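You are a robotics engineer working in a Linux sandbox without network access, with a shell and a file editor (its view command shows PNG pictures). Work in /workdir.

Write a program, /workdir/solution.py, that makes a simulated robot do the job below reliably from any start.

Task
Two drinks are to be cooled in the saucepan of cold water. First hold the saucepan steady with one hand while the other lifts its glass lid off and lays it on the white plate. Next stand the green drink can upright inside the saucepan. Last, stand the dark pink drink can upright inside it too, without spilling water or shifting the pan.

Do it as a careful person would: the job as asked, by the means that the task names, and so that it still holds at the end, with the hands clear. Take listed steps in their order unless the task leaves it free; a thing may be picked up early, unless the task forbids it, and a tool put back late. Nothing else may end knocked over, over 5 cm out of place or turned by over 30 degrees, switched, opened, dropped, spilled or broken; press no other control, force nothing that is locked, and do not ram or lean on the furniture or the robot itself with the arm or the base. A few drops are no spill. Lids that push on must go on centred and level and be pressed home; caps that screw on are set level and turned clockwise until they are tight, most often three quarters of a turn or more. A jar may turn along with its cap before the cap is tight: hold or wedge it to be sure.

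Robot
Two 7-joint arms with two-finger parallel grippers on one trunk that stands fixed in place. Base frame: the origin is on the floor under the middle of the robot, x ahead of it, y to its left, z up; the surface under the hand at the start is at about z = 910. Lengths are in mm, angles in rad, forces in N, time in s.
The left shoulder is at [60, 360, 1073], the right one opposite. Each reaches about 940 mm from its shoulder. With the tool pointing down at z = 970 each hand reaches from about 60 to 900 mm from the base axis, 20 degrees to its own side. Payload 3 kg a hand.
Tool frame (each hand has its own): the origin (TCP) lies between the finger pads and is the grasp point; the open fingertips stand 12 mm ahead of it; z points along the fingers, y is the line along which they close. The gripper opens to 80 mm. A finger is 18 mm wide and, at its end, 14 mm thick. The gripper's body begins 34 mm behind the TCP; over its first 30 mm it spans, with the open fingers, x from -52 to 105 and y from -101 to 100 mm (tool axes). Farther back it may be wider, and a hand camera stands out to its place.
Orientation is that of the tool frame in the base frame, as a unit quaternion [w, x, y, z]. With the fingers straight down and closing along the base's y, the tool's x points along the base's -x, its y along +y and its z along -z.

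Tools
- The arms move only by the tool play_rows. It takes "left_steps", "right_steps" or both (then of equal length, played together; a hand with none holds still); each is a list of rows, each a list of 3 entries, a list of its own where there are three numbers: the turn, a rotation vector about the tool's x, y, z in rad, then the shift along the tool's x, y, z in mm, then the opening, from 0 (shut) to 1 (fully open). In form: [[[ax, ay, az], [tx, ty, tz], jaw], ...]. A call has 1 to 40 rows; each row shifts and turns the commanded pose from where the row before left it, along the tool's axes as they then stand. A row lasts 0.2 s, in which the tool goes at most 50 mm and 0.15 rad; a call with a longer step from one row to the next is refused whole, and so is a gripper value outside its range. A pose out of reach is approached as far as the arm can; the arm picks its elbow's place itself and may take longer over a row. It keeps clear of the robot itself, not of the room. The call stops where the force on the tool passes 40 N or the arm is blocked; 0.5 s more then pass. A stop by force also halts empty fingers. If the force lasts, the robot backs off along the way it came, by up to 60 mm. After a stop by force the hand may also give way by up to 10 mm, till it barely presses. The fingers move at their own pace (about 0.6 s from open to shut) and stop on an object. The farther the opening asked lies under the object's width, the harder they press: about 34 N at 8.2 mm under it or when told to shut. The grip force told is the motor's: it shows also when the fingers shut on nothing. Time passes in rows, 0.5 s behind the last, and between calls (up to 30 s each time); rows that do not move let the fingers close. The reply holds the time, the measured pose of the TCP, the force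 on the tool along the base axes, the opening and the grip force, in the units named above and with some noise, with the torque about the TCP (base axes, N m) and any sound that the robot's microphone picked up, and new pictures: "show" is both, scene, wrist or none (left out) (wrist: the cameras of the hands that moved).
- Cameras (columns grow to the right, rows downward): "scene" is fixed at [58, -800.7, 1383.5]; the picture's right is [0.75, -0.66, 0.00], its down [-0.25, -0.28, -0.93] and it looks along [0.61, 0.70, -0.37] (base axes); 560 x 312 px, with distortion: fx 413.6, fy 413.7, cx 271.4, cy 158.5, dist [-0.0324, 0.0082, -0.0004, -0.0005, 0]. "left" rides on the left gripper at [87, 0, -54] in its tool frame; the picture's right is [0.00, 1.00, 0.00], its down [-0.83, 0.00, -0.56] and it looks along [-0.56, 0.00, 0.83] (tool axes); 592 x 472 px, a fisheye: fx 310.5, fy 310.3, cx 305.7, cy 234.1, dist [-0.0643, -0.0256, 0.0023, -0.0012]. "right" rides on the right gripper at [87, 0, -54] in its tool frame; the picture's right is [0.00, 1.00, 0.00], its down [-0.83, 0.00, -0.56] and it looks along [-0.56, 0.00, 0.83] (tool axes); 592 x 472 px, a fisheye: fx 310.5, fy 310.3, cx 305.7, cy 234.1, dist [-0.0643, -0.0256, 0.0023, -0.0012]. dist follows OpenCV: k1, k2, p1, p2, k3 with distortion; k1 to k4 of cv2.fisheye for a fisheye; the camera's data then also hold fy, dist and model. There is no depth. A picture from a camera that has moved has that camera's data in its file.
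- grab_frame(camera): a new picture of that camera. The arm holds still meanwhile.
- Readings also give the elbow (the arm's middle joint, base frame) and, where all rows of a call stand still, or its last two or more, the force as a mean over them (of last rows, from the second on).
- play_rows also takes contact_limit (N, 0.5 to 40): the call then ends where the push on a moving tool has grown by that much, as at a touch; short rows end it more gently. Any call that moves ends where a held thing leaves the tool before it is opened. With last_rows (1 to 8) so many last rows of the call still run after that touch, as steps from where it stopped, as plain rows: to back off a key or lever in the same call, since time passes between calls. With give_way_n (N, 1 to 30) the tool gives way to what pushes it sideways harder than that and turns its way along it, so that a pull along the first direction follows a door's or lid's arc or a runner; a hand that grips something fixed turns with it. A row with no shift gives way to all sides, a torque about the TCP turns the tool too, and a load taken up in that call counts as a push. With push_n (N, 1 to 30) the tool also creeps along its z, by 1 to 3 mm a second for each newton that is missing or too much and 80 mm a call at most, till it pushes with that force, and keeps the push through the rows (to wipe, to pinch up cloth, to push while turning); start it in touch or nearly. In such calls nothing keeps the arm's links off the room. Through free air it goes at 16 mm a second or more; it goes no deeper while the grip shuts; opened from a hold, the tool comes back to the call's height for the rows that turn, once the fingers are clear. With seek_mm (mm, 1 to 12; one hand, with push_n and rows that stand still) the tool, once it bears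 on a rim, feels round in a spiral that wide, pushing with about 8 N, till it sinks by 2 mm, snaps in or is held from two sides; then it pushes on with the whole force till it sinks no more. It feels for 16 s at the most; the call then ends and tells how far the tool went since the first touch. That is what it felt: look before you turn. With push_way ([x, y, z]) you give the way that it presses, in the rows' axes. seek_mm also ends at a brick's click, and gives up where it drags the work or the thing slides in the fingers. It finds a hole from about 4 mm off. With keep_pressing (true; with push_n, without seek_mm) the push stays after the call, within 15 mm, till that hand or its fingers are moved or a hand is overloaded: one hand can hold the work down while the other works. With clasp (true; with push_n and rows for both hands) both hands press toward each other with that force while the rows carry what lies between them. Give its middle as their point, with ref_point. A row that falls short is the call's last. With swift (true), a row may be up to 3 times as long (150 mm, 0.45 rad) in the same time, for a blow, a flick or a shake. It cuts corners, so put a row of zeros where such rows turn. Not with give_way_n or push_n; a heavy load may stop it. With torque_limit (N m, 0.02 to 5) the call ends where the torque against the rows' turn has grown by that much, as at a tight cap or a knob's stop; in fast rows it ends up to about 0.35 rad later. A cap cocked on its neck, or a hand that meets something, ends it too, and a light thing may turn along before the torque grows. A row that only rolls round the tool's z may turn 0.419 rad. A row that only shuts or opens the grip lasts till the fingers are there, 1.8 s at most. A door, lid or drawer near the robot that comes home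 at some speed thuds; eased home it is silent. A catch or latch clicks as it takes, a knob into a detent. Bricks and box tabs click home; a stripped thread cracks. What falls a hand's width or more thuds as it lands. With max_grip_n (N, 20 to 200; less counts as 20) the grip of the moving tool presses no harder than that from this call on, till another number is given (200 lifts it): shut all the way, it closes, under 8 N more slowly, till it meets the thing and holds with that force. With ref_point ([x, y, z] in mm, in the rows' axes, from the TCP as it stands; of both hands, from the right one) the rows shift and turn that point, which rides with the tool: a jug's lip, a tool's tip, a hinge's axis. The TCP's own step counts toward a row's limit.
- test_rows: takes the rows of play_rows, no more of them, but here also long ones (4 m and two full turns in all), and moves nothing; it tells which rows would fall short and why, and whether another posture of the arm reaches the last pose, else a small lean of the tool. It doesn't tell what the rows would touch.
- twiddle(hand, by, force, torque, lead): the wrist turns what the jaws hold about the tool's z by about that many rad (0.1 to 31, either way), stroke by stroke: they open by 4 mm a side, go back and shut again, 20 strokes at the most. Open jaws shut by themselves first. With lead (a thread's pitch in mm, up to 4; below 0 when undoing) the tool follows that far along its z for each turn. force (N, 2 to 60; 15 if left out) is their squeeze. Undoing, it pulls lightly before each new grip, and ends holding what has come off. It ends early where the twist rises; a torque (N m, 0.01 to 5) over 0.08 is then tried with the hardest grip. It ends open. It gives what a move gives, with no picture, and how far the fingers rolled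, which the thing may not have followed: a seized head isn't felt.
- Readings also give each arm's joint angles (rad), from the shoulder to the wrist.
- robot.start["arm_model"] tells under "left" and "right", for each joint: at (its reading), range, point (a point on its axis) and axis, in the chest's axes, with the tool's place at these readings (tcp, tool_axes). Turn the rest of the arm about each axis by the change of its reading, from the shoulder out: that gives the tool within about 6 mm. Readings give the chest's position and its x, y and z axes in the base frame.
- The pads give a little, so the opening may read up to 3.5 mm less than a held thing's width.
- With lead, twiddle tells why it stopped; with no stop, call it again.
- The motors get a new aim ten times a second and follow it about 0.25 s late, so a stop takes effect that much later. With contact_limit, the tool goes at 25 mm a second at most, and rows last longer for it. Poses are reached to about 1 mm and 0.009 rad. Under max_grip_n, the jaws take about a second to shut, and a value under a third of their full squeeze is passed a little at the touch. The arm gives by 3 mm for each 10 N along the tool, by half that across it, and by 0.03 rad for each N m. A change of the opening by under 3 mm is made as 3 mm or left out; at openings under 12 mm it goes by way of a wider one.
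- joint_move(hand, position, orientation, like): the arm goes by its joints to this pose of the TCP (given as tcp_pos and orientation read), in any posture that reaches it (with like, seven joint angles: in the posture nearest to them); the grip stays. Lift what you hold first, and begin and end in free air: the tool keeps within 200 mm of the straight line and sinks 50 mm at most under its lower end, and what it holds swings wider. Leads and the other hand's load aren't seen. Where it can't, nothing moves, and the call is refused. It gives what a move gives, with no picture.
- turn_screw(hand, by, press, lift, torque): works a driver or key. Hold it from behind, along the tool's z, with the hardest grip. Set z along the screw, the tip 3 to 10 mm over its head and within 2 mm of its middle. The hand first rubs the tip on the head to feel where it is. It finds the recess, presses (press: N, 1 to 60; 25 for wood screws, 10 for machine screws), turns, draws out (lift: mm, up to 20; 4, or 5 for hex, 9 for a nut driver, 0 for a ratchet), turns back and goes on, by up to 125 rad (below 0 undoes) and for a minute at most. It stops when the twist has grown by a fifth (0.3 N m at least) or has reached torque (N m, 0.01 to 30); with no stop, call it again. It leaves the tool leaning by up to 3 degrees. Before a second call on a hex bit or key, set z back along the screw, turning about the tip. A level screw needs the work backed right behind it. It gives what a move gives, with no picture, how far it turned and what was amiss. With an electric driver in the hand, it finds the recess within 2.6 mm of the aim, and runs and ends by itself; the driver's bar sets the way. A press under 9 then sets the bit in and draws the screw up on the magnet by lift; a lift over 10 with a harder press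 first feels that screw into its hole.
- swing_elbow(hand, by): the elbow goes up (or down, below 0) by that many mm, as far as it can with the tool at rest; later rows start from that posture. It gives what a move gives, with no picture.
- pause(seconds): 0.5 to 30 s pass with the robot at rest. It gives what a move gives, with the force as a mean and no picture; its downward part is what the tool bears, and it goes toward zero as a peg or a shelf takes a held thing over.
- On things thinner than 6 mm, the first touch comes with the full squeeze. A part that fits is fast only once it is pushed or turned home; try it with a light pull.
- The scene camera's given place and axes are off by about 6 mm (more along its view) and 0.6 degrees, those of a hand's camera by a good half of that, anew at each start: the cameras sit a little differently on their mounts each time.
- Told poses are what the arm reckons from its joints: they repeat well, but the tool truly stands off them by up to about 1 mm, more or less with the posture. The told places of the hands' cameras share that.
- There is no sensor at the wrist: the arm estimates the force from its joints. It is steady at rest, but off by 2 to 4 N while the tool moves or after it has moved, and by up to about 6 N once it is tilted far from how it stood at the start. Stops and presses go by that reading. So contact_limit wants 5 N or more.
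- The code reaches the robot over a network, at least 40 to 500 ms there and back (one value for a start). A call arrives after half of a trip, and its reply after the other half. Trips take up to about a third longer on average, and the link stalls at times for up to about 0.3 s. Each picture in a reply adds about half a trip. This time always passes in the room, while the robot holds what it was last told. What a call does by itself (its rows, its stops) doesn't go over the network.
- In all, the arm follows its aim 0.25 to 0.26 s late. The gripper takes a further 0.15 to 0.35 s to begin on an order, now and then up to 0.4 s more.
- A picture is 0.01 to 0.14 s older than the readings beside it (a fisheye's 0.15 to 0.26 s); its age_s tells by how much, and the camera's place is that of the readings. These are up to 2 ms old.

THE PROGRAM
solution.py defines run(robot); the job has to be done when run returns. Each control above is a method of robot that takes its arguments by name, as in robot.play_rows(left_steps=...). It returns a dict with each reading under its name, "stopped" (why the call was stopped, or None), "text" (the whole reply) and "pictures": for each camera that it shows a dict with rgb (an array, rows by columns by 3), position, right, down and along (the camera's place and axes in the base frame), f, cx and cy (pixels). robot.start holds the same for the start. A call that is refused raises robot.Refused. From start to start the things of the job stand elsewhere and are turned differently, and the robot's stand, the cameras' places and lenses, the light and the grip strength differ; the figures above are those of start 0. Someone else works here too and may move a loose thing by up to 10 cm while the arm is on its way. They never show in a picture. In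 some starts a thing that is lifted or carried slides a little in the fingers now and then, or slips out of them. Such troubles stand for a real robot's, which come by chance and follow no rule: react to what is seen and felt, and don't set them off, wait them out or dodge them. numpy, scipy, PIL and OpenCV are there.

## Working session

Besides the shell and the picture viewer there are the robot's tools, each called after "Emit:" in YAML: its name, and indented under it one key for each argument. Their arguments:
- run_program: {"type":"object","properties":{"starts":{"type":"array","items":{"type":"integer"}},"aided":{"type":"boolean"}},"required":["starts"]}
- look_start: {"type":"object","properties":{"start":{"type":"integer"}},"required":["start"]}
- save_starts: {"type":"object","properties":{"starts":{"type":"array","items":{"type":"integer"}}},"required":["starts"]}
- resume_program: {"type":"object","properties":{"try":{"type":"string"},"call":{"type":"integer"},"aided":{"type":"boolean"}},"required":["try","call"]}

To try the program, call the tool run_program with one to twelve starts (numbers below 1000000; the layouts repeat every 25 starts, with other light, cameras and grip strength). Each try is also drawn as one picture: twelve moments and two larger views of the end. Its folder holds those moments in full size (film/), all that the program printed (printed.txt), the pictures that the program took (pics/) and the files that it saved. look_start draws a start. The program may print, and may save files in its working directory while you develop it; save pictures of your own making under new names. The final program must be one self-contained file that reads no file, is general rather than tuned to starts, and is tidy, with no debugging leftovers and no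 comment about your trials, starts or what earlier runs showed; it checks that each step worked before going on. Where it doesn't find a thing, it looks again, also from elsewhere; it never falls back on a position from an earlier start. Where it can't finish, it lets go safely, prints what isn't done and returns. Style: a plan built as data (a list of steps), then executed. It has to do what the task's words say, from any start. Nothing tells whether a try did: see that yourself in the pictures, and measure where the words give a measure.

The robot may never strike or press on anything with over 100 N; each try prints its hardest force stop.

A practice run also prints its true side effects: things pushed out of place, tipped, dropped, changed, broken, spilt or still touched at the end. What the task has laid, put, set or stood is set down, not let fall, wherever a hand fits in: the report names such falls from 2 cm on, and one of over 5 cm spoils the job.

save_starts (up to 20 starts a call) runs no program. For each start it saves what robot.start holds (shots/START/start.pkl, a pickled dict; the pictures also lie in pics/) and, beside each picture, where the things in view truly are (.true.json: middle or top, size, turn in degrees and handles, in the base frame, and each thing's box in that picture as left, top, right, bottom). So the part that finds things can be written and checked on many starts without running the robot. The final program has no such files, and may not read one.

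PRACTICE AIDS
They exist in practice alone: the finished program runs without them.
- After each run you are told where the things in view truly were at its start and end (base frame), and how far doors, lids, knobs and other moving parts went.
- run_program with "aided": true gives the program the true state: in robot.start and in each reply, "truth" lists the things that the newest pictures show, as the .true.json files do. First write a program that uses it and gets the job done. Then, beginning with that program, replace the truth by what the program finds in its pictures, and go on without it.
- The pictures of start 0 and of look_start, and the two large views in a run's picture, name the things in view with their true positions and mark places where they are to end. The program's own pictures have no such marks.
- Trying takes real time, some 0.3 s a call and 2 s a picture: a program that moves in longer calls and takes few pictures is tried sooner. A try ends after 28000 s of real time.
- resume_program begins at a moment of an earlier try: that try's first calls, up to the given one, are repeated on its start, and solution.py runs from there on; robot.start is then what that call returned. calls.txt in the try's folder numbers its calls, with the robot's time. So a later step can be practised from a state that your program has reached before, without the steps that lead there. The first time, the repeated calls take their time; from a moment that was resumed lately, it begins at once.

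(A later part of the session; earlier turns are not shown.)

Emit:
run_program:
  starts: [401001,402002,403004,404005,405006,406007,407012,408014,409015,410016,411020,412024]

```text
start 401001: the program ran to its end; ended at 205 s after 77 calls; force stops 0; side effects: none; picture: runs/023_start401001/film.png
truly, at the start (base frame, mm): saucepan middle [442.0, -141.0, 959.0], turned -94.0 degrees; saucepan lid middle [448.0, -58.0, 1025.0], turned -94.0 degrees; greasy plate middle [564.0, 270.0, 920.0], turned -8.0 degrees; drink can middle [786.0, 210.0, 977.0], turned -131.0 degrees; saucepan top [448.0, -58.0, 915.0], turned -94.0 degrees; drink can middle [855.0, 75.0, 977.0], turned 2.0 degrees; dishwasher tablet middle [730.0, -181.0, 917.0], turned 115.0 degrees; dishwasher tablet middle [730.0, -241.0, 917.0], turned 90.0 degrees; dishwasher tablet middle [730.0, -121.0, 917.0], turned 140.0 degrees
truly, at the end (base frame, mm): saucepan middle [441.0, -141.0, 959.0], turned -94.0 degrees; saucepan lid middle [564.0, 271.0, 952.0], turned -53.0 degrees; greasy plate middle [564.0, 270.0, 920.0], turned -8.0 degrees; drink can middle [466.0, -89.0, 982.0], turned -178.0 degrees; drink can middle [428.0, -25.0, 982.0], turned -47.0 degrees; dishwasher tablet middle [730.0, -121.0, 917.0], turned 140.0 degrees; dishwasher tablet middle [730.0, -181.0, 917.0], turned 115.0 degrees
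truly, parts that move: top kitchen sink unit drawer slides from 0 (shut) to 475 (open) mm: 0 at the start, 0 to 0 on the way, 0 at the end; second kitchen sink unit drawer slides from 0 (shut) to 475 (open) mm: 0 at the start, 0 to 0 on the way, 0 at the end
Done: the lid lies on the plate and both cans stand in the pan.

start 402002: the program ran to its end; ended at 227 s after 83 calls; force stops 0; side effects: none; picture: runs/023_start402002/film.png
truly, at the start (base frame, mm): saucepan middle [413.0, -209.0, 959.0], turned -89.0 degrees; saucepan lid middle [412.0, -126.0, 1025.0], turned -89.0 degrees; greasy plate middle [557.0, 152.0, 920.0], turned -171.0 degrees; drink can middle [826.0, 98.0, 977.0], turned 108.0 degrees; saucepan top [412.0, -126.0, 915.0], turned -89.0 degrees; drink can middle [718.0, -55.0, 977.0], turned 175.0 degrees; dishwasher tablet middle [630.0, -321.0, 917.0], turned 140.0 degrees; dishwasher tablet middle [630.0, -381.0, 917.0], turned 115.0 degrees; dishwasher tablet middle [630.0, -441.0, 917.0], turned 90.0 degrees; tap spout middle [742.0, 504.0, 1182.0], turned to 0.0 degrees (shut 0.0, open 60.0); top kitchen sink unit drawer middle [516.0, -298.0, 786.0], slid to 0.0 (shut 0.0, open 475.0)
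truly, at the end (base frame, mm): saucepan middle [412.0, -209.0, 959.0], turned -90.0 degrees; saucepan lid middle [558.0, 150.0, 952.0], turned -67.0 degrees; greasy plate middle [557.0, 152.0, 920.0], turned -171.0 degrees; drink can middle [443.0, -107.0, 982.0], turned 25.0 degrees; saucepan top [412.0, -126.0, 915.0], turned -90.0 degrees; drink can middle [378.0, -147.0, 982.0], turned -143.0 degrees; dishwasher tablet middle [630.0, -321.0, 917.0], turned 140.0 degrees; dishwasher tablet middle [630.0, -381.0, 917.0], turned 115.0 degrees
truly, parts that move: tap spout turns from 0 (shut) to 60 (open) degrees: 0 at the start, 0 to 0 on the way, 0 at the end; top kitchen sink unit drawer slides from 0 (shut) to 475 (open) mm: 0 at the start, 0 to 0 on the way, 0 at the end; second kitchen sink unit drawer slides from 0 (shut) to 475 (open) mm: 0 at the start, 0 to 0 on the way, 0 at the end; tap lever turns from 0 (shut) to 40 (open) degrees: -0 at the start, -0 to -0 on the way, -0 at the end; kitchen window sash turns from 0 (shut) to 80 (open) degrees: 0 at the start, 0 to 0 on the way, 0 at the end
Done: the lid lies on the plate and both cans stand in the pan.

start 403004: the program ran to its end; ended at 226 s after 81 calls; force stops 0; side effects: none; picture: runs/023_start403004/film.png
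truly, at the start (base frame, mm): saucepan middle [519.0, -342.0, 959.0], turned -90.0 degrees; saucepan lid middle [519.0, -259.0, 1025.0], turned -90.0 degrees; greasy plate middle [499.0, 18.0, 920.0], turned -108.0 degrees; drink can middle [926.0, -21.0, 977.0], turned 176.0 degrees; saucepan top [519.0, -259.0, 915.0], turned -90.0 degrees; drink can middle [784.0, 7.0, 977.0], turned 113.0 degrees; dishwasher tablet middle [730.0, -290.0, 917.0], turned 90.0 degrees; dishwasher tablet middle [730.0, -230.0, 917.0], turned 115.0 degrees; dishwasher tablet middle [730.0, -170.0, 917.0], turned 140.0 degrees
truly, at the end (base frame, mm): saucepan middle [518.0, -342.0, 959.0], turned -91.0 degrees; saucepan lid middle [498.0, 16.0, 952.0], turned -100.0 degrees; greasy plate middle [499.0, 18.0, 920.0], turned -109.0 degrees; drink can middle [517.0, -296.0, 982.0], turned -179.0 degrees; drink can middle [518.0, -221.0, 982.0], turned 60.0 degrees; dishwasher tablet middle [730.0, -290.0, 917.0], turned 90.0 degrees; dishwasher tablet middle [730.0, -170.0, 917.0], turned 140.0 degrees
truly, parts that move: top kitchen sink unit drawer slides from 0 (shut) to 475 (open) mm: 0 at the start, 0 to 0 on the way, 0 at the end; second kitchen sink unit drawer slides from 0 (shut) to 475 (open) mm: 0 at the start, 0 to 0 on the way, 0 at the end
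Done: the lid lies on the plate and both cans stand in the pan.

start 404005: the program ran to its end; ended at 479 s after 191 calls; force stops 0; side effects: none; picture: runs/023_start404005/film.png
truly, at the start (base frame, mm): saucepan middle [503.0, -316.0, 959.0], turned -180.0 degrees; saucepan lid middle [586.0, -315.0, 1025.0], turned -180.0 degrees; greasy plate middle [489.0, 122.0, 920.0], turned 101.0 degrees; drink can middle [737.0, 260.0, 977.0], turned 63.0 degrees; saucepan top [586.0, -315.0, 915.0], turned -180.0 degrees; drink can middle [892.0, -49.0, 977.0], turned 5.0 degrees; dishwasher tablet middle [730.0, -291.0, 917.0], turned 90.0 degrees; dishwasher tablet middle [730.0, -231.0, 917.0], turned 115.0 degrees; dishwasher tablet middle [730.0, -171.0, 917.0], turned 140.0 degrees
truly, at the end (base frame, mm): saucepan middle [502.0, -316.0, 959.0], turned -179.0 degrees; saucepan lid middle [492.0, 121.0, 952.0], turned -131.0 degrees; greasy plate middle [489.0, 123.0, 920.0], turned 100.0 degrees; drink can middle [587.0, -279.0, 982.0], turned 9.0 degrees; drink can middle [587.0, -355.0, 982.0], turned 67.0 degrees; dishwasher tablet middle [730.0, -291.0, 917.0], turned 90.0 degrees; dishwasher tablet middle [730.0, -231.0, 917.0], turned 115.0 degrees; dishwasher tablet middle [730.0, -171.0, 917.0], turned 140.0 degrees
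truly, parts that move: top kitchen sink unit drawer slides from 0 (shut) to 475 (open) mm: 0 at the start, 0 to 0 on the way, 0 at the end; second kitchen sink unit drawer slides from 0 (shut) to 475 (open) mm: 0 at the start, 0 to 0 on the way, 0 at the end; tap spout turns from 0 (shut) to 60 (open) degrees: 0 at the start, 0 to 0 on the way, 0 at the end; tap lever turns from 0 (shut) to 40 (open) degrees: -0 at the start, -0 to -0 on the way, -0 at the end
Trying to stand the green can in the pan: the left hand was held up: stopped in row 6 (left hand): the held thing left the tool.
Trying to stand the green can in the pan: the green can has moved.
Trying to stand the green can in the pan: the grip on the green can is not sound.
Trying to stand the green can in the pan: the grip on the green can is not sound.
Done: the lid lies on the plate and both cans stand in the pan.

start 405006: the program ran to its end; ended at 216 s after 83 calls; force stops 0; side effects: none; picture: runs/023_start405006/film.png
truly, at the start (base frame, mm): saucepan middle [501.0, -256.0, 959.0], turned 121.0 degrees; saucepan lid middle [544.0, -328.0, 1025.0], turned 121.0 degrees; greasy plate middle [626.0, 278.0, 920.0], turned -41.0 degrees; drink can middle [847.0, 58.0, 977.0], turned -49.0 degrees; saucepan top [544.0, -328.0, 915.0], turned 121.0 degrees; drink can middle [772.0, -100.0, 977.0], turned 1.0 degrees; dishwasher tablet middle [730.0, -290.0, 917.0], turned 90.0 degrees
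truly, at the end (base frame, mm): saucepan middle [501.0, -256.0, 959.0], turned 122.0 degrees; saucepan lid middle [625.0, 277.0, 952.0], turned 160.0 degrees; greasy plate middle [626.0, 278.0, 920.0], turned -41.0 degrees; drink can middle [511.0, -307.0, 982.0], turned -64.0 degrees; drink can middle [574.0, -347.0, 982.0], turned 173.0 degrees; dishwasher tablet middle [730.0, -290.0, 917.0], turned 90.0 degrees; dishwasher tablet middle [730.0, -230.0, 917.0], turned 115.0 degrees; dishwasher tablet middle [730.0, -170.0, 917.0], turned 140.0 degrees
truly, parts that move: top kitchen sink unit drawer slides from 0 (shut) to 475 (open) mm: 0 at the start, 0 to 0 on the way, 0 at the end; second kitchen sink unit drawer slides from 0 (shut) to 475 (open) mm: 0 at the start, 0 to 0 on the way, 0 at the end; tap lever turns from 0 (shut) to 40 (open) degrees: -0 at the start, -0 to -0 on the way, -0 at the end; tap spout turns from 0 (shut) to 60 (open) degrees: 0 at the start, 0 to 0 on the way, 0 at the end
Done: the lid lies on the plate and both cans stand in the pan.

start 406007: the program ran to its end; ended at 204 s after 79 calls; force stops 0; side effects: none; picture: runs/023_start406007/film.png
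truly, at the start (base frame, mm): saucepan middle [537.0, -248.0, 959.0], turned -26.0 degrees; saucepan lid middle [462.0, -212.0, 1025.0], turned -26.0 degrees; greasy plate middle [576.0, 234.0, 920.0], turned -79.0 degrees; drink can middle [775.0, 76.0, 977.0], turned -110.0 degrees; saucepan top [462.0, -212.0, 915.0], turned -26.0 degrees; drink can middle [961.0, -254.0, 977.0], turned 98.0 degrees
truly, at the end (base frame, mm): saucepan middle [538.0, -247.0, 959.0], turned -25.0 degrees; saucepan lid middle [576.0, 233.0, 952.0], turned 22.0 degrees; greasy plate middle [576.0, 234.0, 920.0], turned -79.0 degrees; drink can middle [444.0, -180.0, 982.0], turned -153.0 degrees; drink can middle [479.0, -246.0, 982.0], turned -146.0 degrees; dishwasher tablet middle [780.0, -170.0, 917.0], turned 140.0 degrees; dishwasher tablet middle [780.0, -230.0, 917.0], turned 115.0 degrees; dishwasher tablet middle [780.0, -290.0, 917.0], turned 90.0 degrees
truly, parts that move: top kitchen sink unit drawer slides from 0 (shut) to 475 (open) mm: 0 at the start, 0 to 0 on the way, 0 at the end; second kitchen sink unit drawer slides from 0 (shut) to 475 (open) mm: 0 at the start, 0 to 0 on the way, 0 at the end
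Done: the lid lies on the plate and both cans stand in the pan.

start 407012: the program ran to its end; ended at 220 s after 81 calls; force stops 0; side effects: none; picture: runs/023_start407012/film.png
truly, at the start (base frame, mm): saucepan middle [659.0, 111.0, 959.0], turned -1.0 degrees; saucepan lid middle [576.0, 113.0, 1025.0], turned -1.0 degrees; greasy plate middle [584.0, 344.0, 920.0], turned -103.0 degrees; drink can middle [875.0, 260.0, 977.0], turned -64.0 degrees; saucepan top [576.0, 113.0, 915.0], turned -1.0 degrees; drink can middle [892.0, 62.0, 977.0], turned 98.0 degrees; dishwasher tablet middle [780.0, -120.0, 917.0], turned 140.0 degrees; dishwasher tablet middle [780.0, -180.0, 917.0], turned 115.0 degrees; dishwasher tablet middle [780.0, -240.0, 917.0], turned 90.0 degrees; top kitchen sink unit drawer middle [666.0, -98.0, 786.0], slid to 0.0 (shut 0.0, open 475.0)
truly, at the end (base frame, mm): saucepan middle [660.0, 112.0, 959.0], turned -2.0 degrees; saucepan lid middle [584.0, 344.0, 952.0], turned 27.0 degrees; greasy plate middle [584.0, 344.0, 920.0], turned -103.0 degrees; drink can middle [543.0, 96.0, 982.0], turned -36.0 degrees; saucepan top [577.0, 114.0, 915.0], turned -2.0 degrees; drink can middle [607.0, 133.0, 982.0], turned -19.0 degrees; tap spout middle [892.0, 704.0, 1182.0], turned to 0.0 degrees (shut 0.0, open 60.0)
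truly, parts that move: top kitchen sink unit drawer slides from 0 (shut) to 475 (open) mm: 0 at the start, 0 to 0 on the way, 0 at the end; second kitchen sink unit drawer slides from 0 (shut) to 475 (open) mm: 0 at the start, 0 to 0 on the way, 0 at the end; tap lever turns from 0 (shut) to 40 (open) degrees: -0 at the start, -0 to -0 on the way, -0 at the end; tap spout turns from 0 (shut) to 60 (open) degrees: 0 at the start, 0 to 0 on the way, 0 at the end
Done: the lid lies on the plate and both cans stand in the pan.

start 408014: the program ran to its end; ended at 218 s after 79 calls; force stops 0; side effects: none; picture: runs/023_start408014/film.png
truly, at the start (base frame, mm): saucepan middle [530.0, -257.0, 959.0], turned 109.0 degrees; saucepan lid middle [557.0, -336.0, 1025.0], turned 109.0 degrees; greasy plate middle [673.0, 235.0, 920.0], turned -114.0 degrees; drink can middle [718.0, -147.0, 977.0], turned 89.0 degrees; saucepan top [557.0, -336.0, 915.0], turned 109.0 degrees; drink can middle [891.0, -271.0, 977.0], turned 44.0 degrees; dishwasher tablet middle [730.0, -341.0, 917.0], turned 90.0 degrees
truly, at the end (base frame, mm): saucepan middle [531.0, -257.0, 959.0], turned 110.0 degrees; saucepan lid middle [674.0, 235.0, 952.0], turned 147.0 degrees; greasy plate middle [673.0, 235.0, 920.0], turned -114.0 degrees; drink can middle [542.0, -305.0, 982.0], turned 62.0 degrees; drink can middle [578.0, -371.0, 982.0], turned 106.0 degrees; dishwasher tablet middle [730.0, -341.0, 917.0], turned 90.0 degrees; dishwasher tablet middle [730.0, -281.0, 917.0], turned 115.0 degrees; dishwasher tablet middle [730.0, -221.0, 917.0], turned 140.0 degrees
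truly, parts that move: top kitchen sink unit drawer slides from 0 (shut) to 475 (open) mm: 0 at the start, 0 to 0 on the way, 0 at the end; second kitchen sink unit drawer slides from 0 (shut) to 475 (open) mm: 0 at the start, 0 to 0 on the way, 0 at the end; tap lever turns from 0 (shut) to 40 (open) degrees: -0 at the start, -0 to -0 on the way, -0 at the end; tap spout turns from 0 (shut) to 60 (open) degrees: 0 at the start, 0 to 0 on the way, 0 at the end
Done: the lid lies on the plate and both cans stand in the pan.

start 409015: the program ran to its end; ended at 188 s after 80 calls; force stops 0; side effects: none; picture: runs/023_start409015/film.png
truly, at the start (base frame, mm): saucepan middle [356.0, -175.0, 959.0], turned -176.0 degrees; saucepan lid middle [439.0, -170.0, 1025.0], turned -176.0 degrees; greasy plate middle [777.0, 237.0, 920.0], turned 152.0 degrees; drink can middle [901.0, 7.0, 977.0], turned -178.0 degrees; saucepan top [439.0, -170.0, 915.0], turned -176.0 degrees; drink can middle [882.0, -259.0, 977.0], turned 130.0 degrees; dishwasher tablet middle [730.0, -291.0, 917.0], turned 90.0 degrees; dishwasher tablet middle [730.0, -231.0, 917.0], turned 115.0 degrees; dishwasher tablet middle [730.0, -171.0, 917.0], turned 140.0 degrees
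truly, at the end (base frame, mm): saucepan middle [356.0, -176.0, 959.0], turned -176.0 degrees; saucepan lid middle [777.0, 237.0, 952.0], turned -77.0 degrees; greasy plate middle [777.0, 237.0, 920.0], turned 152.0 degrees; drink can middle [420.0, -139.0, 982.0], turned 119.0 degrees; drink can middle [456.0, -203.0, 982.0], turned -115.0 degrees; dishwasher tablet middle [730.0, -171.0, 917.0], turned 140.0 degrees; dishwasher tablet middle [730.0, -231.0, 917.0], turned 115.0 degrees; dishwasher tablet middle [730.0, -291.0, 917.0], turned 90.0 degrees
truly, parts that move: top kitchen sink unit drawer slides from 0 (shut) to 475 (open) mm: 0 at the start, 0 to 0 on the way, 0 at the end; second kitchen sink unit drawer slides from 0 (shut) to 475 (open) mm: 0 at the start, 0 to 0 on the way, 0 at the end; tap lever turns from 0 (shut) to 40 (open) degrees: -0 at the start, -0 to -0 on the way, -0 at the end; tap spout turns from 0 (shut) to 60 (open) degrees: 0 at the start, 0 to 0 on the way, 0 at the end
Done: the lid lies on the plate and both cans stand in the pan.

start 410016: the program ran to its end; ended at 223 s after 83 calls; force stops 0; side effects: none; picture: runs/023_start410016/film.png
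truly, at the start (base frame, mm): saucepan middle [341.0, -106.0, 959.0], turned 141.0 degrees; saucepan lid middle [405.0, -159.0, 1025.0], turned 141.0 degrees; greasy plate middle [327.0, 238.0, 920.0], turned -77.0 degrees; drink can middle [752.0, -90.0, 977.0], turned -95.0 degrees; saucepan top [405.0, -159.0, 915.0], turned 141.0 degrees; drink can middle [617.0, 85.0, 977.0], turned -8.0 degrees; dishwasher tablet middle [580.0, -291.0, 917.0], turned 90.0 degrees; dishwasher tablet middle [580.0, -231.0, 917.0], turned 115.0 degrees; dishwasher tablet middle [580.0, -171.0, 917.0], turned 140.0 degrees
truly, at the end (base frame, mm): saucepan middle [342.0, -104.0, 959.0], turned 141.0 degrees; saucepan lid middle [327.0, 240.0, 952.0], turned 156.0 degrees; greasy plate middle [328.0, 238.0, 920.0], turned -76.0 degrees; drink can middle [439.0, -173.0, 982.0], turned -2.0 degrees; saucepan top [407.0, -157.0, 915.0], turned 141.0 degrees; drink can middle [373.0, -141.0, 982.0], turned -38.0 degrees; dishwasher tablet middle [580.0, -231.0, 917.0], turned 115.0 degrees; dishwasher tablet middle [580.0, -291.0, 917.0], turned 90.0 degrees; dishwasher tablet middle [580.0, -171.0, 917.0], turned 140.0 degrees
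truly, parts that move: top kitchen sink unit drawer slides from 0 (shut) to 475 (open) mm: 0 at the start, 0 to 0 on the way, 0 at the end; second kitchen sink unit drawer slides from 0 (shut) to 475 (open) mm: 0 at the start, 0 to 0 on the way, 0 at the end
Done: the lid lies on the plate and both cans stand in the pan.

start 411020: the program ran to its end; ended at 241 s after 99 calls; force stops 0; side effects: none; picture: runs/023_start411020/film.png
truly, at the start (base frame, mm): saucepan middle [711.0, 188.0, 959.0], turned -19.0 degrees; saucepan lid middle [633.0, 216.0, 1025.0], turned -19.0 degrees; greasy plate middle [348.0, 666.0, 920.0], turned 104.0 degrees; drink can middle [637.0, 511.0, 977.0], turned -48.0 degrees; saucepan top [633.0, 216.0, 915.0], turned -19.0 degrees; drink can middle [878.0, 499.0, 977.0], turned -163.0 degrees
truly, at the end (base frame, mm): saucepan middle [713.0, 189.0, 959.0], turned -19.0 degrees; saucepan lid middle [351.0, 666.0, 952.0], turned 54.0 degrees; greasy plate middle [348.0, 667.0, 920.0], turned 104.0 degrees; drink can middle [668.0, 198.0, 982.0], turned -86.0 degrees; saucepan top [634.0, 216.0, 915.0], turned -19.0 degrees; drink can middle [603.0, 236.0, 982.0], turned 136.0 degrees
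truly, parts that move: top kitchen sink unit drawer slides from 0 (shut) to 475 (open) mm: 0 at the start, 0 to 0 on the way, 0 at the end; second kitchen sink unit drawer slides from 0 (shut) to 475 (open) mm: 0 at the start, 0 to 0 on the way, 0 at the end; kitchen window handle turns from 0 (shut) to 90 (open) degrees: 0 at the start, 0 to 0 on the way, 0 at the end; tap spout turns from 0 (shut) to 60 (open) degrees: 0 at the start, 0 to 0 on the way, 0 at the end; bake-off oven door turns from 0 (shut) to 88 (open) degrees: -0 at the start, -0 to -0 on the way, -0 at the end
Trying to stand the green can in the pan: the grip on the green can is not sound.
Done: the lid lies on the plate and both cans stand in the pan.

start 412024: the program ran to its end; ended at 265 s after 98 calls; force stops 0; side effects: none; picture: runs/023_start412024/film.png
truly, at the start (base frame, mm): saucepan middle [509.0, -235.0, 959.0], turned 104.0 degrees; saucepan lid middle [530.0, -316.0, 1025.0], turned 104.0 degrees; greasy plate middle [786.0, 288.0, 920.0], turned -152.0 degrees; drink can middle [820.0, 100.0, 977.0], turned 90.0 degrees; drink can middle [908.0, 97.0, 977.0], turned -142.0 degrees; dishwasher tablet middle [780.0, -291.0, 917.0], turned 90.0 degrees; dishwasher tablet middle [780.0, -231.0, 917.0], turned 115.0 degrees; dishwasher tablet middle [780.0, -171.0, 917.0], turned 140.0 degrees
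truly, at the end (base frame, mm): saucepan middle [509.0, -235.0, 959.0], turned 105.0 degrees; saucepan lid middle [783.0, 289.0, 952.0], turned 171.0 degrees; greasy plate middle [786.0, 289.0, 920.0], turned -152.0 degrees; drink can middle [511.0, -347.0, 982.0], turned 140.0 degrees; saucepan top [531.0, -316.0, 915.0], turned 105.0 degrees; drink can middle [550.0, -284.0, 982.0], turned 109.0 degrees; tap spout middle [892.0, 654.0, 1182.0], turned to 0.0 degrees (shut 0.0, open 60.0)
truly, parts that move: tap spout turns from 0 (shut) to 60 (open) degrees: 0 at the start, 0 to 0 on the way, 0 at the end; top kitchen sink unit drawer slides from 0 (shut) to 475 (open) mm: 0 at the start, 0 to 0 on the way, 0 at the end; second kitchen sink unit drawer slides from 0 (shut) to 475 (open) mm: 0 at the start, 0 to 0 on the way, 0 at the end; tap lever turns from 0 (shut) to 40 (open) degrees: -0 at the start, -0 to -0 on the way, -0 at the end
Trying to stand the green can in the pan: the green can is not where it was.
Done: the lid lies on the plate and both cans stand in the pan.
```

```bash
cd /workdir; ls; wc -l solution.py; ls runs | tail -15; md5sum solution.py
```

```text
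dev
pics
runs
shots
solution.py
src
src_018
src_020
src_bak_012
start0
summ.py
1584 solution.py
022_start10
022_start24
022_start5
023_start401001
023_start402002
023_start403004
023_start404005
023_start405006
023_start406007
023_start407012
023_start408014
023_start409015
023_start410016
023_start411020
023_start412024
e842a45462d666af696514ae800994cc  solution.py
```

View /workdir/runs/023_start404005/film.png

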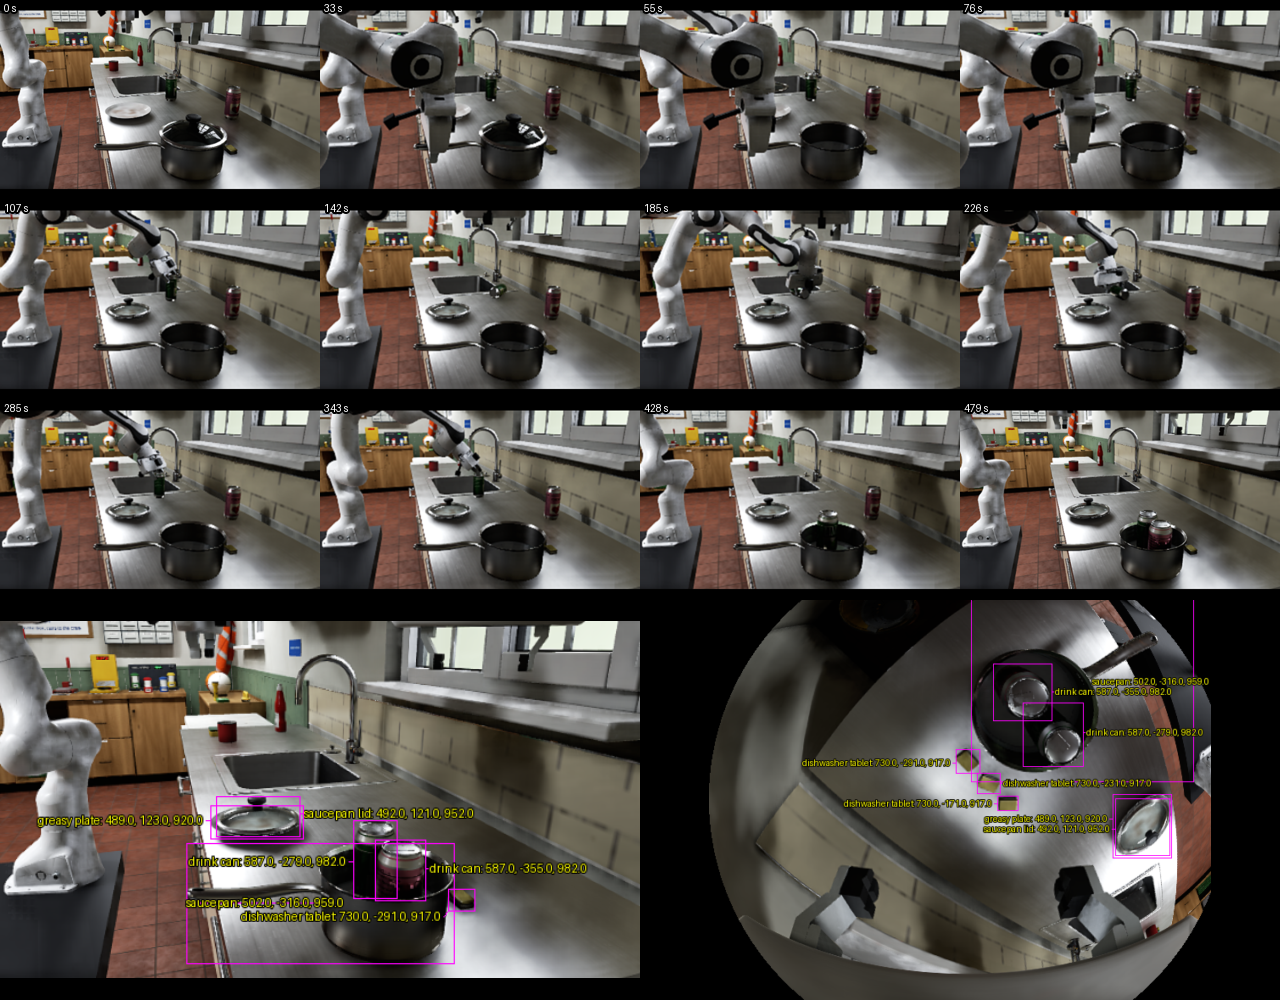

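Emit:
run_program:
  starts: [501000,502003,503008,504009,505010,506011,507013,508017,509018,510019,511022,512023]

```text
start 501000: the program ran to its end; ended at 197 s after 77 calls; force stops 0; side effects: none; picture: runs/024_start501000/film.png
truly, at the start (base frame, mm): saucepan middle [560.0, -330.0, 959.0], turned -52.0 degrees; saucepan lid middle [508.0, -265.0, 1025.0], turned -52.0 degrees; greasy plate middle [642.0, 200.0, 920.0], turned 168.0 degrees; drink can middle [840.0, 143.0, 977.0], turned 81.0 degrees; saucepan top [508.0, -265.0, 915.0], turned -52.0 degrees; drink can middle [787.0, -81.0, 977.0], turned -69.0 degrees; dishwasher tablet middle [780.0, -290.0, 917.0], turned 90.0 degrees
truly, at the end (base frame, mm): saucepan middle [560.0, -330.0, 959.0], turned -52.0 degrees; saucepan lid middle [642.0, 200.0, 952.0], turned 4.0 degrees; greasy plate middle [642.0, 200.0, 920.0], turned 168.0 degrees; drink can middle [508.0, -303.0, 982.0], turned 12.0 degrees; drink can middle [508.0, -227.0, 982.0], turned -138.0 degrees
truly, parts that move: top kitchen sink unit drawer slides from 0 (shut) to 475 (open) mm: 0 at the start, 0 to 0 on the way, 0 at the end; second kitchen sink unit drawer slides from 0 (shut) to 475 (open) mm: 0 at the start, 0 to 0 on the way, 0 at the end
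Done: the lid lies on the plate and both cans stand in the pan.

start 502003: the program ran to its end; ended at 170 s after 78 calls; force stops 0; side effects: none; picture: runs/024_start502003/film.png
truly, at the start (base frame, mm): saucepan middle [356.0, -88.0, 959.0], turned -167.0 degrees; saucepan lid middle [437.0, -70.0, 1025.0], turned -167.0 degrees; greasy plate middle [492.0, 218.0, 920.0], turned 116.0 degrees; drink can middle [696.0, 76.0, 977.0], turned 93.0 degrees; saucepan top [437.0, -70.0, 915.0], turned -167.0 degrees; drink can middle [677.0, 193.0, 977.0], turned 59.0 degrees; dishwasher tablet middle [730.0, -240.0, 917.0], turned 90.0 degrees; dishwasher tablet middle [730.0, -180.0, 917.0], turned 115.0 degrees; dishwasher tablet middle [730.0, -120.0, 917.0], turned 140.0 degrees
truly, at the end (base frame, mm): saucepan middle [356.0, -89.0, 959.0], turned -167.0 degrees; saucepan lid middle [491.0, 217.0, 952.0], turned -162.0 degrees; greasy plate middle [492.0, 218.0, 920.0], turned 116.0 degrees; drink can middle [457.0, -102.0, 982.0], turned 77.0 degrees; drink can middle [417.0, -41.0, 982.0], turned -9.0 degrees; dishwasher tablet middle [730.0, -120.0, 917.0], turned 140.0 degrees; dishwasher tablet middle [730.0, -180.0, 917.0], turned 115.0 degrees
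truly, parts that move: top kitchen sink unit drawer slides from 0 (shut) to 475 (open) mm: 0 at the start, 0 to 0 on the way, 0 at the end; second kitchen sink unit drawer slides from 0 (shut) to 475 (open) mm: 0 at the start, 0 to 0 on the way, 0 at the end
Done: the lid lies on the plate and both cans stand in the pan.

start 503008: the program ran to its end; ended at 189 s after 81 calls; force stops 0; side effects: none; picture: runs/024_start503008/film.png
truly, at the start (base frame, mm): saucepan middle [485.0, -146.0, 959.0], turned 18.0 degrees; saucepan lid middle [406.0, -172.0, 1025.0], turned 18.0 degrees; greasy plate middle [686.0, 278.0, 920.0], turned -93.0 degrees; drink can middle [841.0, 233.0, 977.0], turned -95.0 degrees; saucepan top [406.0, -172.0, 915.0], turned 18.0 degrees; drink can middle [910.0, -168.0, 977.0], turned -35.0 degrees; dishwasher tablet middle [730.0, -290.0, 917.0], turned 90.0 degrees; dishwasher tablet middle [730.0, -230.0, 917.0], turned 115.0 degrees; dishwasher tablet middle [730.0, -170.0, 917.0], turned 140.0 degrees
truly, at the end (base frame, mm): saucepan middle [485.0, -146.0, 959.0], turned 18.0 degrees; saucepan lid middle [687.0, 280.0, 952.0], turned 34.0 degrees; greasy plate middle [685.0, 278.0, 920.0], turned -93.0 degrees; drink can middle [370.0, -173.0, 982.0], turned -78.0 degrees; saucepan top [406.0, -172.0, 915.0], turned 18.0 degrees; drink can middle [444.0, -171.0, 982.0], turned 91.0 degrees
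truly, parts that move: top kitchen sink unit drawer slides from 0 (shut) to 475 (open) mm: 0 at the start, 0 to 0 on the way, 0 at the end; second kitchen sink unit drawer slides from 0 (shut) to 475 (open) mm: 0 at the start, 0 to 0 on the way, 0 at the end; tap lever turns from 0 (shut) to 40 (open) degrees: -0 at the start, -0 to -0 on the way, -0 at the end; tap spout turns from 0 (shut) to 60 (open) degrees: 0 at the start, 0 to 0 on the way, 0 at the end
Done: the lid lies on the plate and both cans stand in the pan.

start 504009: the program ran to its end; ended at 188 s after 78 calls; force stops 0; side effects: none; picture: runs/024_start504009/film.png
truly, at the start (base frame, mm): saucepan middle [604.0, -268.0, 959.0], turned -107.0 degrees; saucepan lid middle [629.0, -189.0, 1025.0], turned -107.0 degrees; greasy plate middle [562.0, 263.0, 920.0], turned 143.0 degrees; drink can middle [902.0, 368.0, 977.0], turned -115.0 degrees; saucepan top [629.0, -189.0, 915.0], turned -107.0 degrees; drink can middle [864.0, 35.0, 977.0], turned 173.0 degrees; dishwasher tablet middle [780.0, -240.0, 917.0], turned 90.0 degrees; dishwasher tablet middle [780.0, -180.0, 917.0], turned 115.0 degrees
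truly, at the end (base frame, mm): saucepan middle [605.0, -269.0, 959.0], turned -107.0 degrees; saucepan lid middle [561.0, 262.0, 952.0], turned -105.0 degrees; greasy plate middle [562.0, 263.0, 920.0], turned 143.0 degrees; drink can middle [660.0, -208.0, 982.0], turned -149.0 degrees; saucepan top [629.0, -189.0, 915.0], turned -107.0 degrees; drink can middle [597.0, -169.0, 982.0], turned 154.0 degrees; dishwasher tablet middle [780.0, -240.0, 917.0], turned 90.0 degrees; dishwasher tablet middle [780.0, -180.0, 917.0], turned 115.0 degrees; dishwasher tablet middle [780.0, -120.0, 917.0], turned 140.0 degrees
truly, parts that move: tap spout turns from 0 (shut) to 60 (open) degrees: 0 at the start, 0 to 0 on the way, 0 at the end; tap lever turns from 0 (shut) to 40 (open) degrees: -0 at the start, -0 to -0 on the way, -0 at the end; top kitchen sink unit drawer slides from 0 (shut) to 475 (open) mm: 0 at the start, 0 to 0 on the way, 0 at the end; second kitchen sink unit drawer slides from 0 (shut) to 475 (open) mm: 0 at the start, 0 to 0 on the way, 0 at the end
Done: the lid lies on the plate and both cans stand in the pan.

start 505010: the program ran to its end; ended at 240 s after 109 calls; force stops 1, the hardest at 157 N; side effects: none; picture: runs/024_start505010/film.png
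truly, at the start (base frame, mm): saucepan middle [355.0, -146.0, 959.0], turned 165.0 degrees; saucepan lid middle [436.0, -167.0, 1025.0], turned 165.0 degrees; greasy plate middle [491.0, 316.0, 920.0], turned 7.0 degrees; drink can middle [659.0, 106.0, 977.0], turned -87.0 degrees; drink can middle [865.0, 74.0, 977.0], turned 41.0 degrees; dishwasher tablet middle [730.0, -241.0, 917.0], turned 90.0 degrees; dishwasher tablet middle [730.0, -181.0, 917.0], turned 115.0 degrees; dishwasher tablet middle [730.0, -121.0, 917.0], turned 140.0 degrees
truly, at the end (base frame, mm): saucepan middle [355.0, -147.0, 959.0], turned 166.0 degrees; saucepan lid middle [491.0, 317.0, 952.0], turned -163.0 degrees; greasy plate middle [491.0, 316.0, 920.0], turned 7.0 degrees; drink can middle [454.0, -199.0, 982.0], turned -120.0 degrees; drink can middle [418.0, -135.0, 982.0], turned 5.0 degrees; dishwasher tablet middle [730.0, -181.0, 917.0], turned 115.0 degrees; dishwasher tablet middle [730.0, -121.0, 917.0], turned 140.0 degrees; dishwasher tablet middle [730.0, -241.0, 917.0], turned 90.0 degrees
truly, parts that move: tap spout turns from 0 (shut) to 60 (open) degrees: 0 at the start, 0 to 0 on the way, 0 at the end; top kitchen sink unit drawer slides from 0 (shut) to 475 (open) mm: 0 at the start, 0 to 0 on the way, 0 at the end; second kitchen sink unit drawer slides from 0 (shut) to 475 (open) mm: 0 at the start, 0 to 0 on the way, 0 at the end
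Trying to find the pan, the plate and the cans: the right arm was stopped: stopped (right hand): the force on the tool passed its limit at 157 N (the readings are from after the stop); the commanded pose is now the measured one.
Done: the lid lies on the plate and both cans stand in the pan.

start 506011: the program ran to its end; ended at 187 s after 79 calls; force stops 0; side effects: none; picture: runs/024_start506011/film.png
truly, at the start (base frame, mm): saucepan middle [448.0, -103.0, 959.0], turned -104.0 degrees; saucepan lid middle [468.0, -22.0, 1025.0], turned -104.0 degrees; greasy plate middle [620.0, 223.0, 920.0], turned -1.0 degrees; drink can middle [744.0, 36.0, 977.0], turned -59.0 degrees; saucepan top [468.0, -22.0, 915.0], turned -104.0 degrees; drink can middle [739.0, -126.0, 977.0], turned -89.0 degrees; dishwasher tablet middle [730.0, -221.0, 917.0], turned 140.0 degrees; dishwasher tablet middle [730.0, -281.0, 917.0], turned 115.0 degrees; dishwasher tablet middle [730.0, -341.0, 917.0], turned 90.0 degrees
truly, at the end (base frame, mm): saucepan middle [448.0, -103.0, 959.0], turned -104.0 degrees; saucepan lid middle [619.0, 222.0, 952.0], turned -65.0 degrees; greasy plate middle [620.0, 223.0, 920.0], turned -1.0 degrees; drink can middle [468.0, 15.0, 982.0], turned -5.0 degrees; drink can middle [468.0, -59.0, 982.0], turned -23.0 degrees; tap spout middle [842.0, 604.0, 1182.0], turned to 0.0 degrees (shut 0.0, open 60.0)
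truly, parts that move: top kitchen sink unit drawer slides from 0 (shut) to 475 (open) mm: 0 at the start, 0 to 0 on the way, 0 at the end; second kitchen sink unit drawer slides from 0 (shut) to 475 (open) mm: 0 at the start, 0 to 0 on the way, 0 at the end; tap lever turns from 0 (shut) to 40 (open) degrees: -0 at the start, -0 to -0 on the way, -0 at the end; tap spout turns from 0 (shut) to 60 (open) degrees: 0 at the start, 0 to 0 on the way, 0 at the end
Done: the lid lies on the plate and both cans stand in the pan.

start 507013: the program ran to its end; ended at 213 s after 81 calls; force stops 0; side effects: none; picture: runs/024_start507013/film.png
truly, at the start (base frame, mm): saucepan middle [591.0, -155.0, 959.0], turned 11.0 degrees; saucepan lid middle [509.0, -170.0, 1025.0], turned 11.0 degrees; greasy plate middle [631.0, 223.0, 920.0], turned 180.0 degrees; drink can middle [801.0, 339.0, 977.0], turned -126.0 degrees; saucepan top [509.0, -170.0, 915.0], turned 11.0 degrees; drink can middle [833.0, -16.0, 977.0], turned 3.0 degrees; dishwasher tablet middle [830.0, -230.0, 917.0], turned 115.0 degrees; dishwasher tablet middle [830.0, -290.0, 917.0], turned 90.0 degrees
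truly, at the end (base frame, mm): saucepan middle [591.0, -155.0, 959.0], turned 11.0 degrees; saucepan lid middle [632.0, 224.0, 952.0], turned 64.0 degrees; greasy plate middle [631.0, 223.0, 920.0], turned 180.0 degrees; drink can middle [530.0, -203.0, 982.0], turned -145.0 degrees; drink can middle [490.0, -141.0, 982.0], turned -47.0 degrees
truly, parts that move: top kitchen sink unit drawer slides from 0 (shut) to 475 (open) mm: 0 at the start, 0 to 0 on the way, 0 at the end; second kitchen sink unit drawer slides from 0 (shut) to 475 (open) mm: 0 at the start, 0 to 0 on the way, 0 at the end; tap spout turns from 0 (shut) to 60 (open) degrees: 0 at the start, 0 to 0 on the way, 0 at the end; tap lever turns from 0 (shut) to 40 (open) degrees: -0 at the start, -0 to -0 on the way, -0 at the end
Done: the lid lies on the plate and both cans stand in the pan.

start 508017: the program ran to its end; ended at 212 s after 80 calls; force stops 0; side effects: none; picture: runs/024_start508017/film.png
truly, at the start (base frame, mm): saucepan middle [522.0, -347.0, 959.0], turned -119.0 degrees; saucepan lid middle [562.0, -274.0, 1025.0], turned -119.0 degrees; greasy plate middle [688.0, 203.0, 920.0], turned 131.0 degrees; drink can middle [923.0, 152.0, 977.0], turned 109.0 degrees; saucepan top [562.0, -274.0, 915.0], turned -119.0 degrees; drink can middle [794.0, 18.0, 977.0], turned 92.0 degrees; dishwasher tablet middle [780.0, -341.0, 917.0], turned 90.0 degrees; dishwasher tablet middle [780.0, -281.0, 917.0], turned 115.0 degrees; dishwasher tablet middle [780.0, -221.0, 917.0], turned 140.0 degrees
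truly, at the end (base frame, mm): saucepan middle [520.0, -347.0, 959.0], turned -119.0 degrees; saucepan lid middle [689.0, 204.0, 952.0], turned -67.0 degrees; greasy plate middle [688.0, 203.0, 920.0], turned 131.0 degrees; drink can middle [580.0, -240.0, 982.0], turned 11.0 degrees; drink can middle [543.0, -306.0, 982.0], turned 103.0 degrees; tap spout middle [892.0, 604.0, 1182.0], turned to 0.0 degrees (shut 0.0, open 60.0)
truly, parts that move: top kitchen sink unit drawer slides from 0 (shut) to 475 (open) mm: 0 at the start, 0 to 0 on the way, 0 at the end; second kitchen sink unit drawer slides from 0 (shut) to 475 (open) mm: 0 at the start, 0 to 0 on the way, 0 at the end; tap lever turns from 0 (shut) to 40 (open) degrees: -0 at the start, -0 to -0 on the way, -0 at the end; tap spout turns from 0 (shut) to 60 (open) degrees: 0 at the start, 0 to 0 on the way, 0 at the end
Done: the lid lies on the plate and both cans stand in the pan.

start 509018: the program ran to its end; ended at 195 s after 82 calls; force stops 0; side effects: none; picture: runs/024_start509018/film.png
truly, at the start (base frame, mm): saucepan middle [394.0, -192.0, 959.0], turned 164.0 degrees; saucepan lid middle [474.0, -215.0, 1025.0], turned 164.0 degrees; greasy plate middle [570.0, 169.0, 920.0], turned -143.0 degrees; drink can middle [770.0, 208.0, 977.0], turned -87.0 degrees; saucepan top [474.0, -215.0, 915.0], turned 164.0 degrees; drink can middle [884.0, -73.0, 977.0], turned -140.0 degrees; dishwasher tablet middle [780.0, -231.0, 917.0], turned 115.0 degrees; dishwasher tablet middle [780.0, -171.0, 917.0], turned 140.0 degrees; dishwasher tablet middle [780.0, -291.0, 917.0], turned 90.0 degrees; top kitchen sink unit drawer middle [666.0, -148.0, 786.0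], slid to 0.0 (shut 0.0, open 475.0)
truly, at the end (base frame, mm): saucepan middle [394.0, -191.0, 959.0], turned 164.0 degrees; saucepan lid middle [570.0, 170.0, 952.0], turned -175.0 degrees; greasy plate middle [570.0, 169.0, 920.0], turned -143.0 degrees; drink can middle [454.0, -183.0, 982.0], turned -144.0 degrees; drink can middle [493.0, -244.0, 982.0], turned -59.0 degrees
truly, parts that move: top kitchen sink unit drawer slides from 0 (shut) to 475 (open) mm: 0 at the start, 0 to 0 on the way, 0 at the end; second kitchen sink unit drawer slides from 0 (shut) to 475 (open) mm: 0 at the start, 0 to 0 on the way, 0 at the end; tap lever turns from 0 (shut) to 40 (open) degrees: -0 at the start, -0 to -0 on the way, -0 at the end
Done: the lid lies on the plate and both cans stand in the pan.

start 510019: the program ran to its end; ended at 658 s after 215 calls; force stops 0; side effects: dishwasher tablet was pushed out of place; picture: runs/024_start510019/film.png
truly, at the start (base frame, mm): saucepan middle [386.0, -132.0, 959.0], turned 148.0 degrees; saucepan lid middle [457.0, -176.0, 1025.0], turned 148.0 degrees; greasy plate middle [466.0, 260.0, 920.0], turned 102.0 degrees; drink can middle [778.0, 231.0, 977.0], turned -102.0 degrees; drink can middle [779.0, -1.0, 977.0], turned -74.0 degrees; dishwasher tablet middle [630.0, -241.0, 917.0], turned 90.0 degrees; dishwasher tablet middle [630.0, -181.0, 917.0], turned 115.0 degrees; dishwasher tablet middle [630.0, -121.0, 917.0], turned 140.0 degrees
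truly, at the end (base frame, mm): saucepan middle [386.0, -131.0, 959.0], turned 147.0 degrees; saucepan lid middle [466.0, 258.0, 952.0], turned 160.0 degrees; greasy plate middle [466.0, 260.0, 920.0], turned 102.0 degrees; drink can middle [475.0, -210.0, 982.0], turned -160.0 degrees; drink can middle [442.0, -146.0, 982.0], turned -109.0 degrees; dishwasher tablet middle [630.0, -181.0, 917.0], turned 115.0 degrees; dishwasher tablet middle [630.0, -241.0, 917.0], turned 90.0 degrees; dishwasher tablet middle [695.0, -145.0, 917.0], turned -173.0 degrees
truly, parts that move: top kitchen sink unit drawer slides from 0 (shut) to 475 (open) mm: 0 at the start, 0 to 0 on the way, 0 at the end; second kitchen sink unit drawer slides from 0 (shut) to 475 (open) mm: 0 at the start, 0 to 0 on the way, 0 at the end; tap lever turns from 0 (shut) to 40 (open) degrees: -0 at the start, -0 to -0 on the way, -0 at the end; tap spout turns from 0 (shut) to 60 (open) degrees: 0 at the start, 0 to 0 on the way, 0 at the end
Trying to stand the green can in the pan: the left hand was held up: stopped in row 7 (left hand): the held thing left the tool.
Trying to stand the green can in the pan: the grip on the green can is not sound.
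Trying to stand the green can in the pan: the left hand was held up: stopped in row 6 (left hand): the held thing left the tool.
Trying to stand the green can in the pan: the green can has moved.
Done: the lid lies on the plate and both cans stand in the pan.

start 511022: the program ran to its end; ended at 187 s after 81 calls; force stops 0; side effects: none; picture: runs/024_start511022/film.png
truly, at the start (base frame, mm): saucepan middle [523.0, -198.0, 959.0], turned -121.0 degrees; saucepan lid middle [565.0, -127.0, 1025.0], turned -121.0 degrees; greasy plate middle [578.0, 182.0, 920.0], turned -80.0 degrees; drink can middle [888.0, -127.0, 977.0], turned -102.0 degrees; saucepan top [565.0, -127.0, 915.0], turned -121.0 degrees; drink can middle [931.0, -247.0, 977.0], turned 111.0 degrees; dishwasher tablet middle [780.0, -290.0, 917.0], turned 90.0 degrees; dishwasher tablet middle [780.0, -230.0, 917.0], turned 115.0 degrees; dishwasher tablet middle [780.0, -170.0, 917.0], turned 140.0 degrees
truly, at the end (base frame, mm): saucepan middle [522.0, -198.0, 959.0], turned -121.0 degrees; saucepan lid middle [578.0, 181.0, 952.0], turned -78.0 degrees; greasy plate middle [578.0, 182.0, 920.0], turned -80.0 degrees; drink can middle [564.0, -94.0, 982.0], turned -50.0 degrees; drink can middle [569.0, -169.0, 982.0], turned -169.0 degrees; dishwasher tablet middle [780.0, -230.0, 917.0], turned 115.0 degrees; dishwasher tablet middle [780.0, -170.0, 917.0], turned 140.0 degrees; dishwasher tablet middle [780.0, -290.0, 917.0], turned 90.0 degrees
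truly, parts that move: top kitchen sink unit drawer slides from 0 (shut) to 475 (open) mm: 0 at the start, 0 to 0 on the way, 0 at the end; second kitchen sink unit drawer slides from 0 (shut) to 475 (open) mm: 0 at the start, 0 to 0 on the way, 0 at the end
Done: the lid lies on the plate and both cans stand in the pan.

start 512023: the program ran to its end; ended at 180 s after 81 calls; force stops 0; side effects: none; picture: runs/024_start512023/film.png
truly, at the start (base frame, mm): saucepan middle [481.0, -213.0, 959.0], turned -8.0 degrees; saucepan lid middle [398.0, -201.0, 1025.0], turned -8.0 degrees; greasy plate middle [480.0, 247.0, 920.0], turned 103.0 degrees; drink can middle [876.0, 282.0, 977.0], turned -66.0 degrees; saucepan top [398.0, -201.0, 915.0], turned -8.0 degrees; drink can middle [860.0, -228.0, 977.0], turned 0.0 degrees; dishwasher tablet middle [730.0, -291.0, 917.0], turned 90.0 degrees; dishwasher tablet middle [730.0, -231.0, 917.0], turned 115.0 degrees; dishwasher tablet middle [730.0, -171.0, 917.0], turned 140.0 degrees
truly, at the end (base frame, mm): saucepan middle [481.0, -213.0, 959.0], turned -8.0 degrees; saucepan lid middle [481.0, 246.0, 952.0], turned 64.0 degrees; greasy plate middle [480.0, 247.0, 920.0], turned 104.0 degrees; drink can middle [379.0, -170.0, 982.0], turned -128.0 degrees; saucepan top [398.0, -201.0, 915.0], turned -8.0 degrees; drink can middle [419.0, -233.0, 982.0], turned 105.0 degrees
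truly, parts that move: top kitchen sink unit drawer slides from 0 (shut) to 475 (open) mm: 0 at the start, 0 to 0 on the way, 0 at the end; second kitchen sink unit drawer slides from 0 (shut) to 475 (open) mm: 0 at the start, 0 to 0 on the way, 0 at the end; tap spout turns from 0 (shut) to 60 (open) degrees: 0 at the start, 0 to 0 on the way, 0 at the end; tap lever turns from 0 (shut) to 40 (open) degrees: -0 at the start, -0 to -0 on the way, -0 at the end
Done: the lid lies on the plate and both cans stand in the pan.
```

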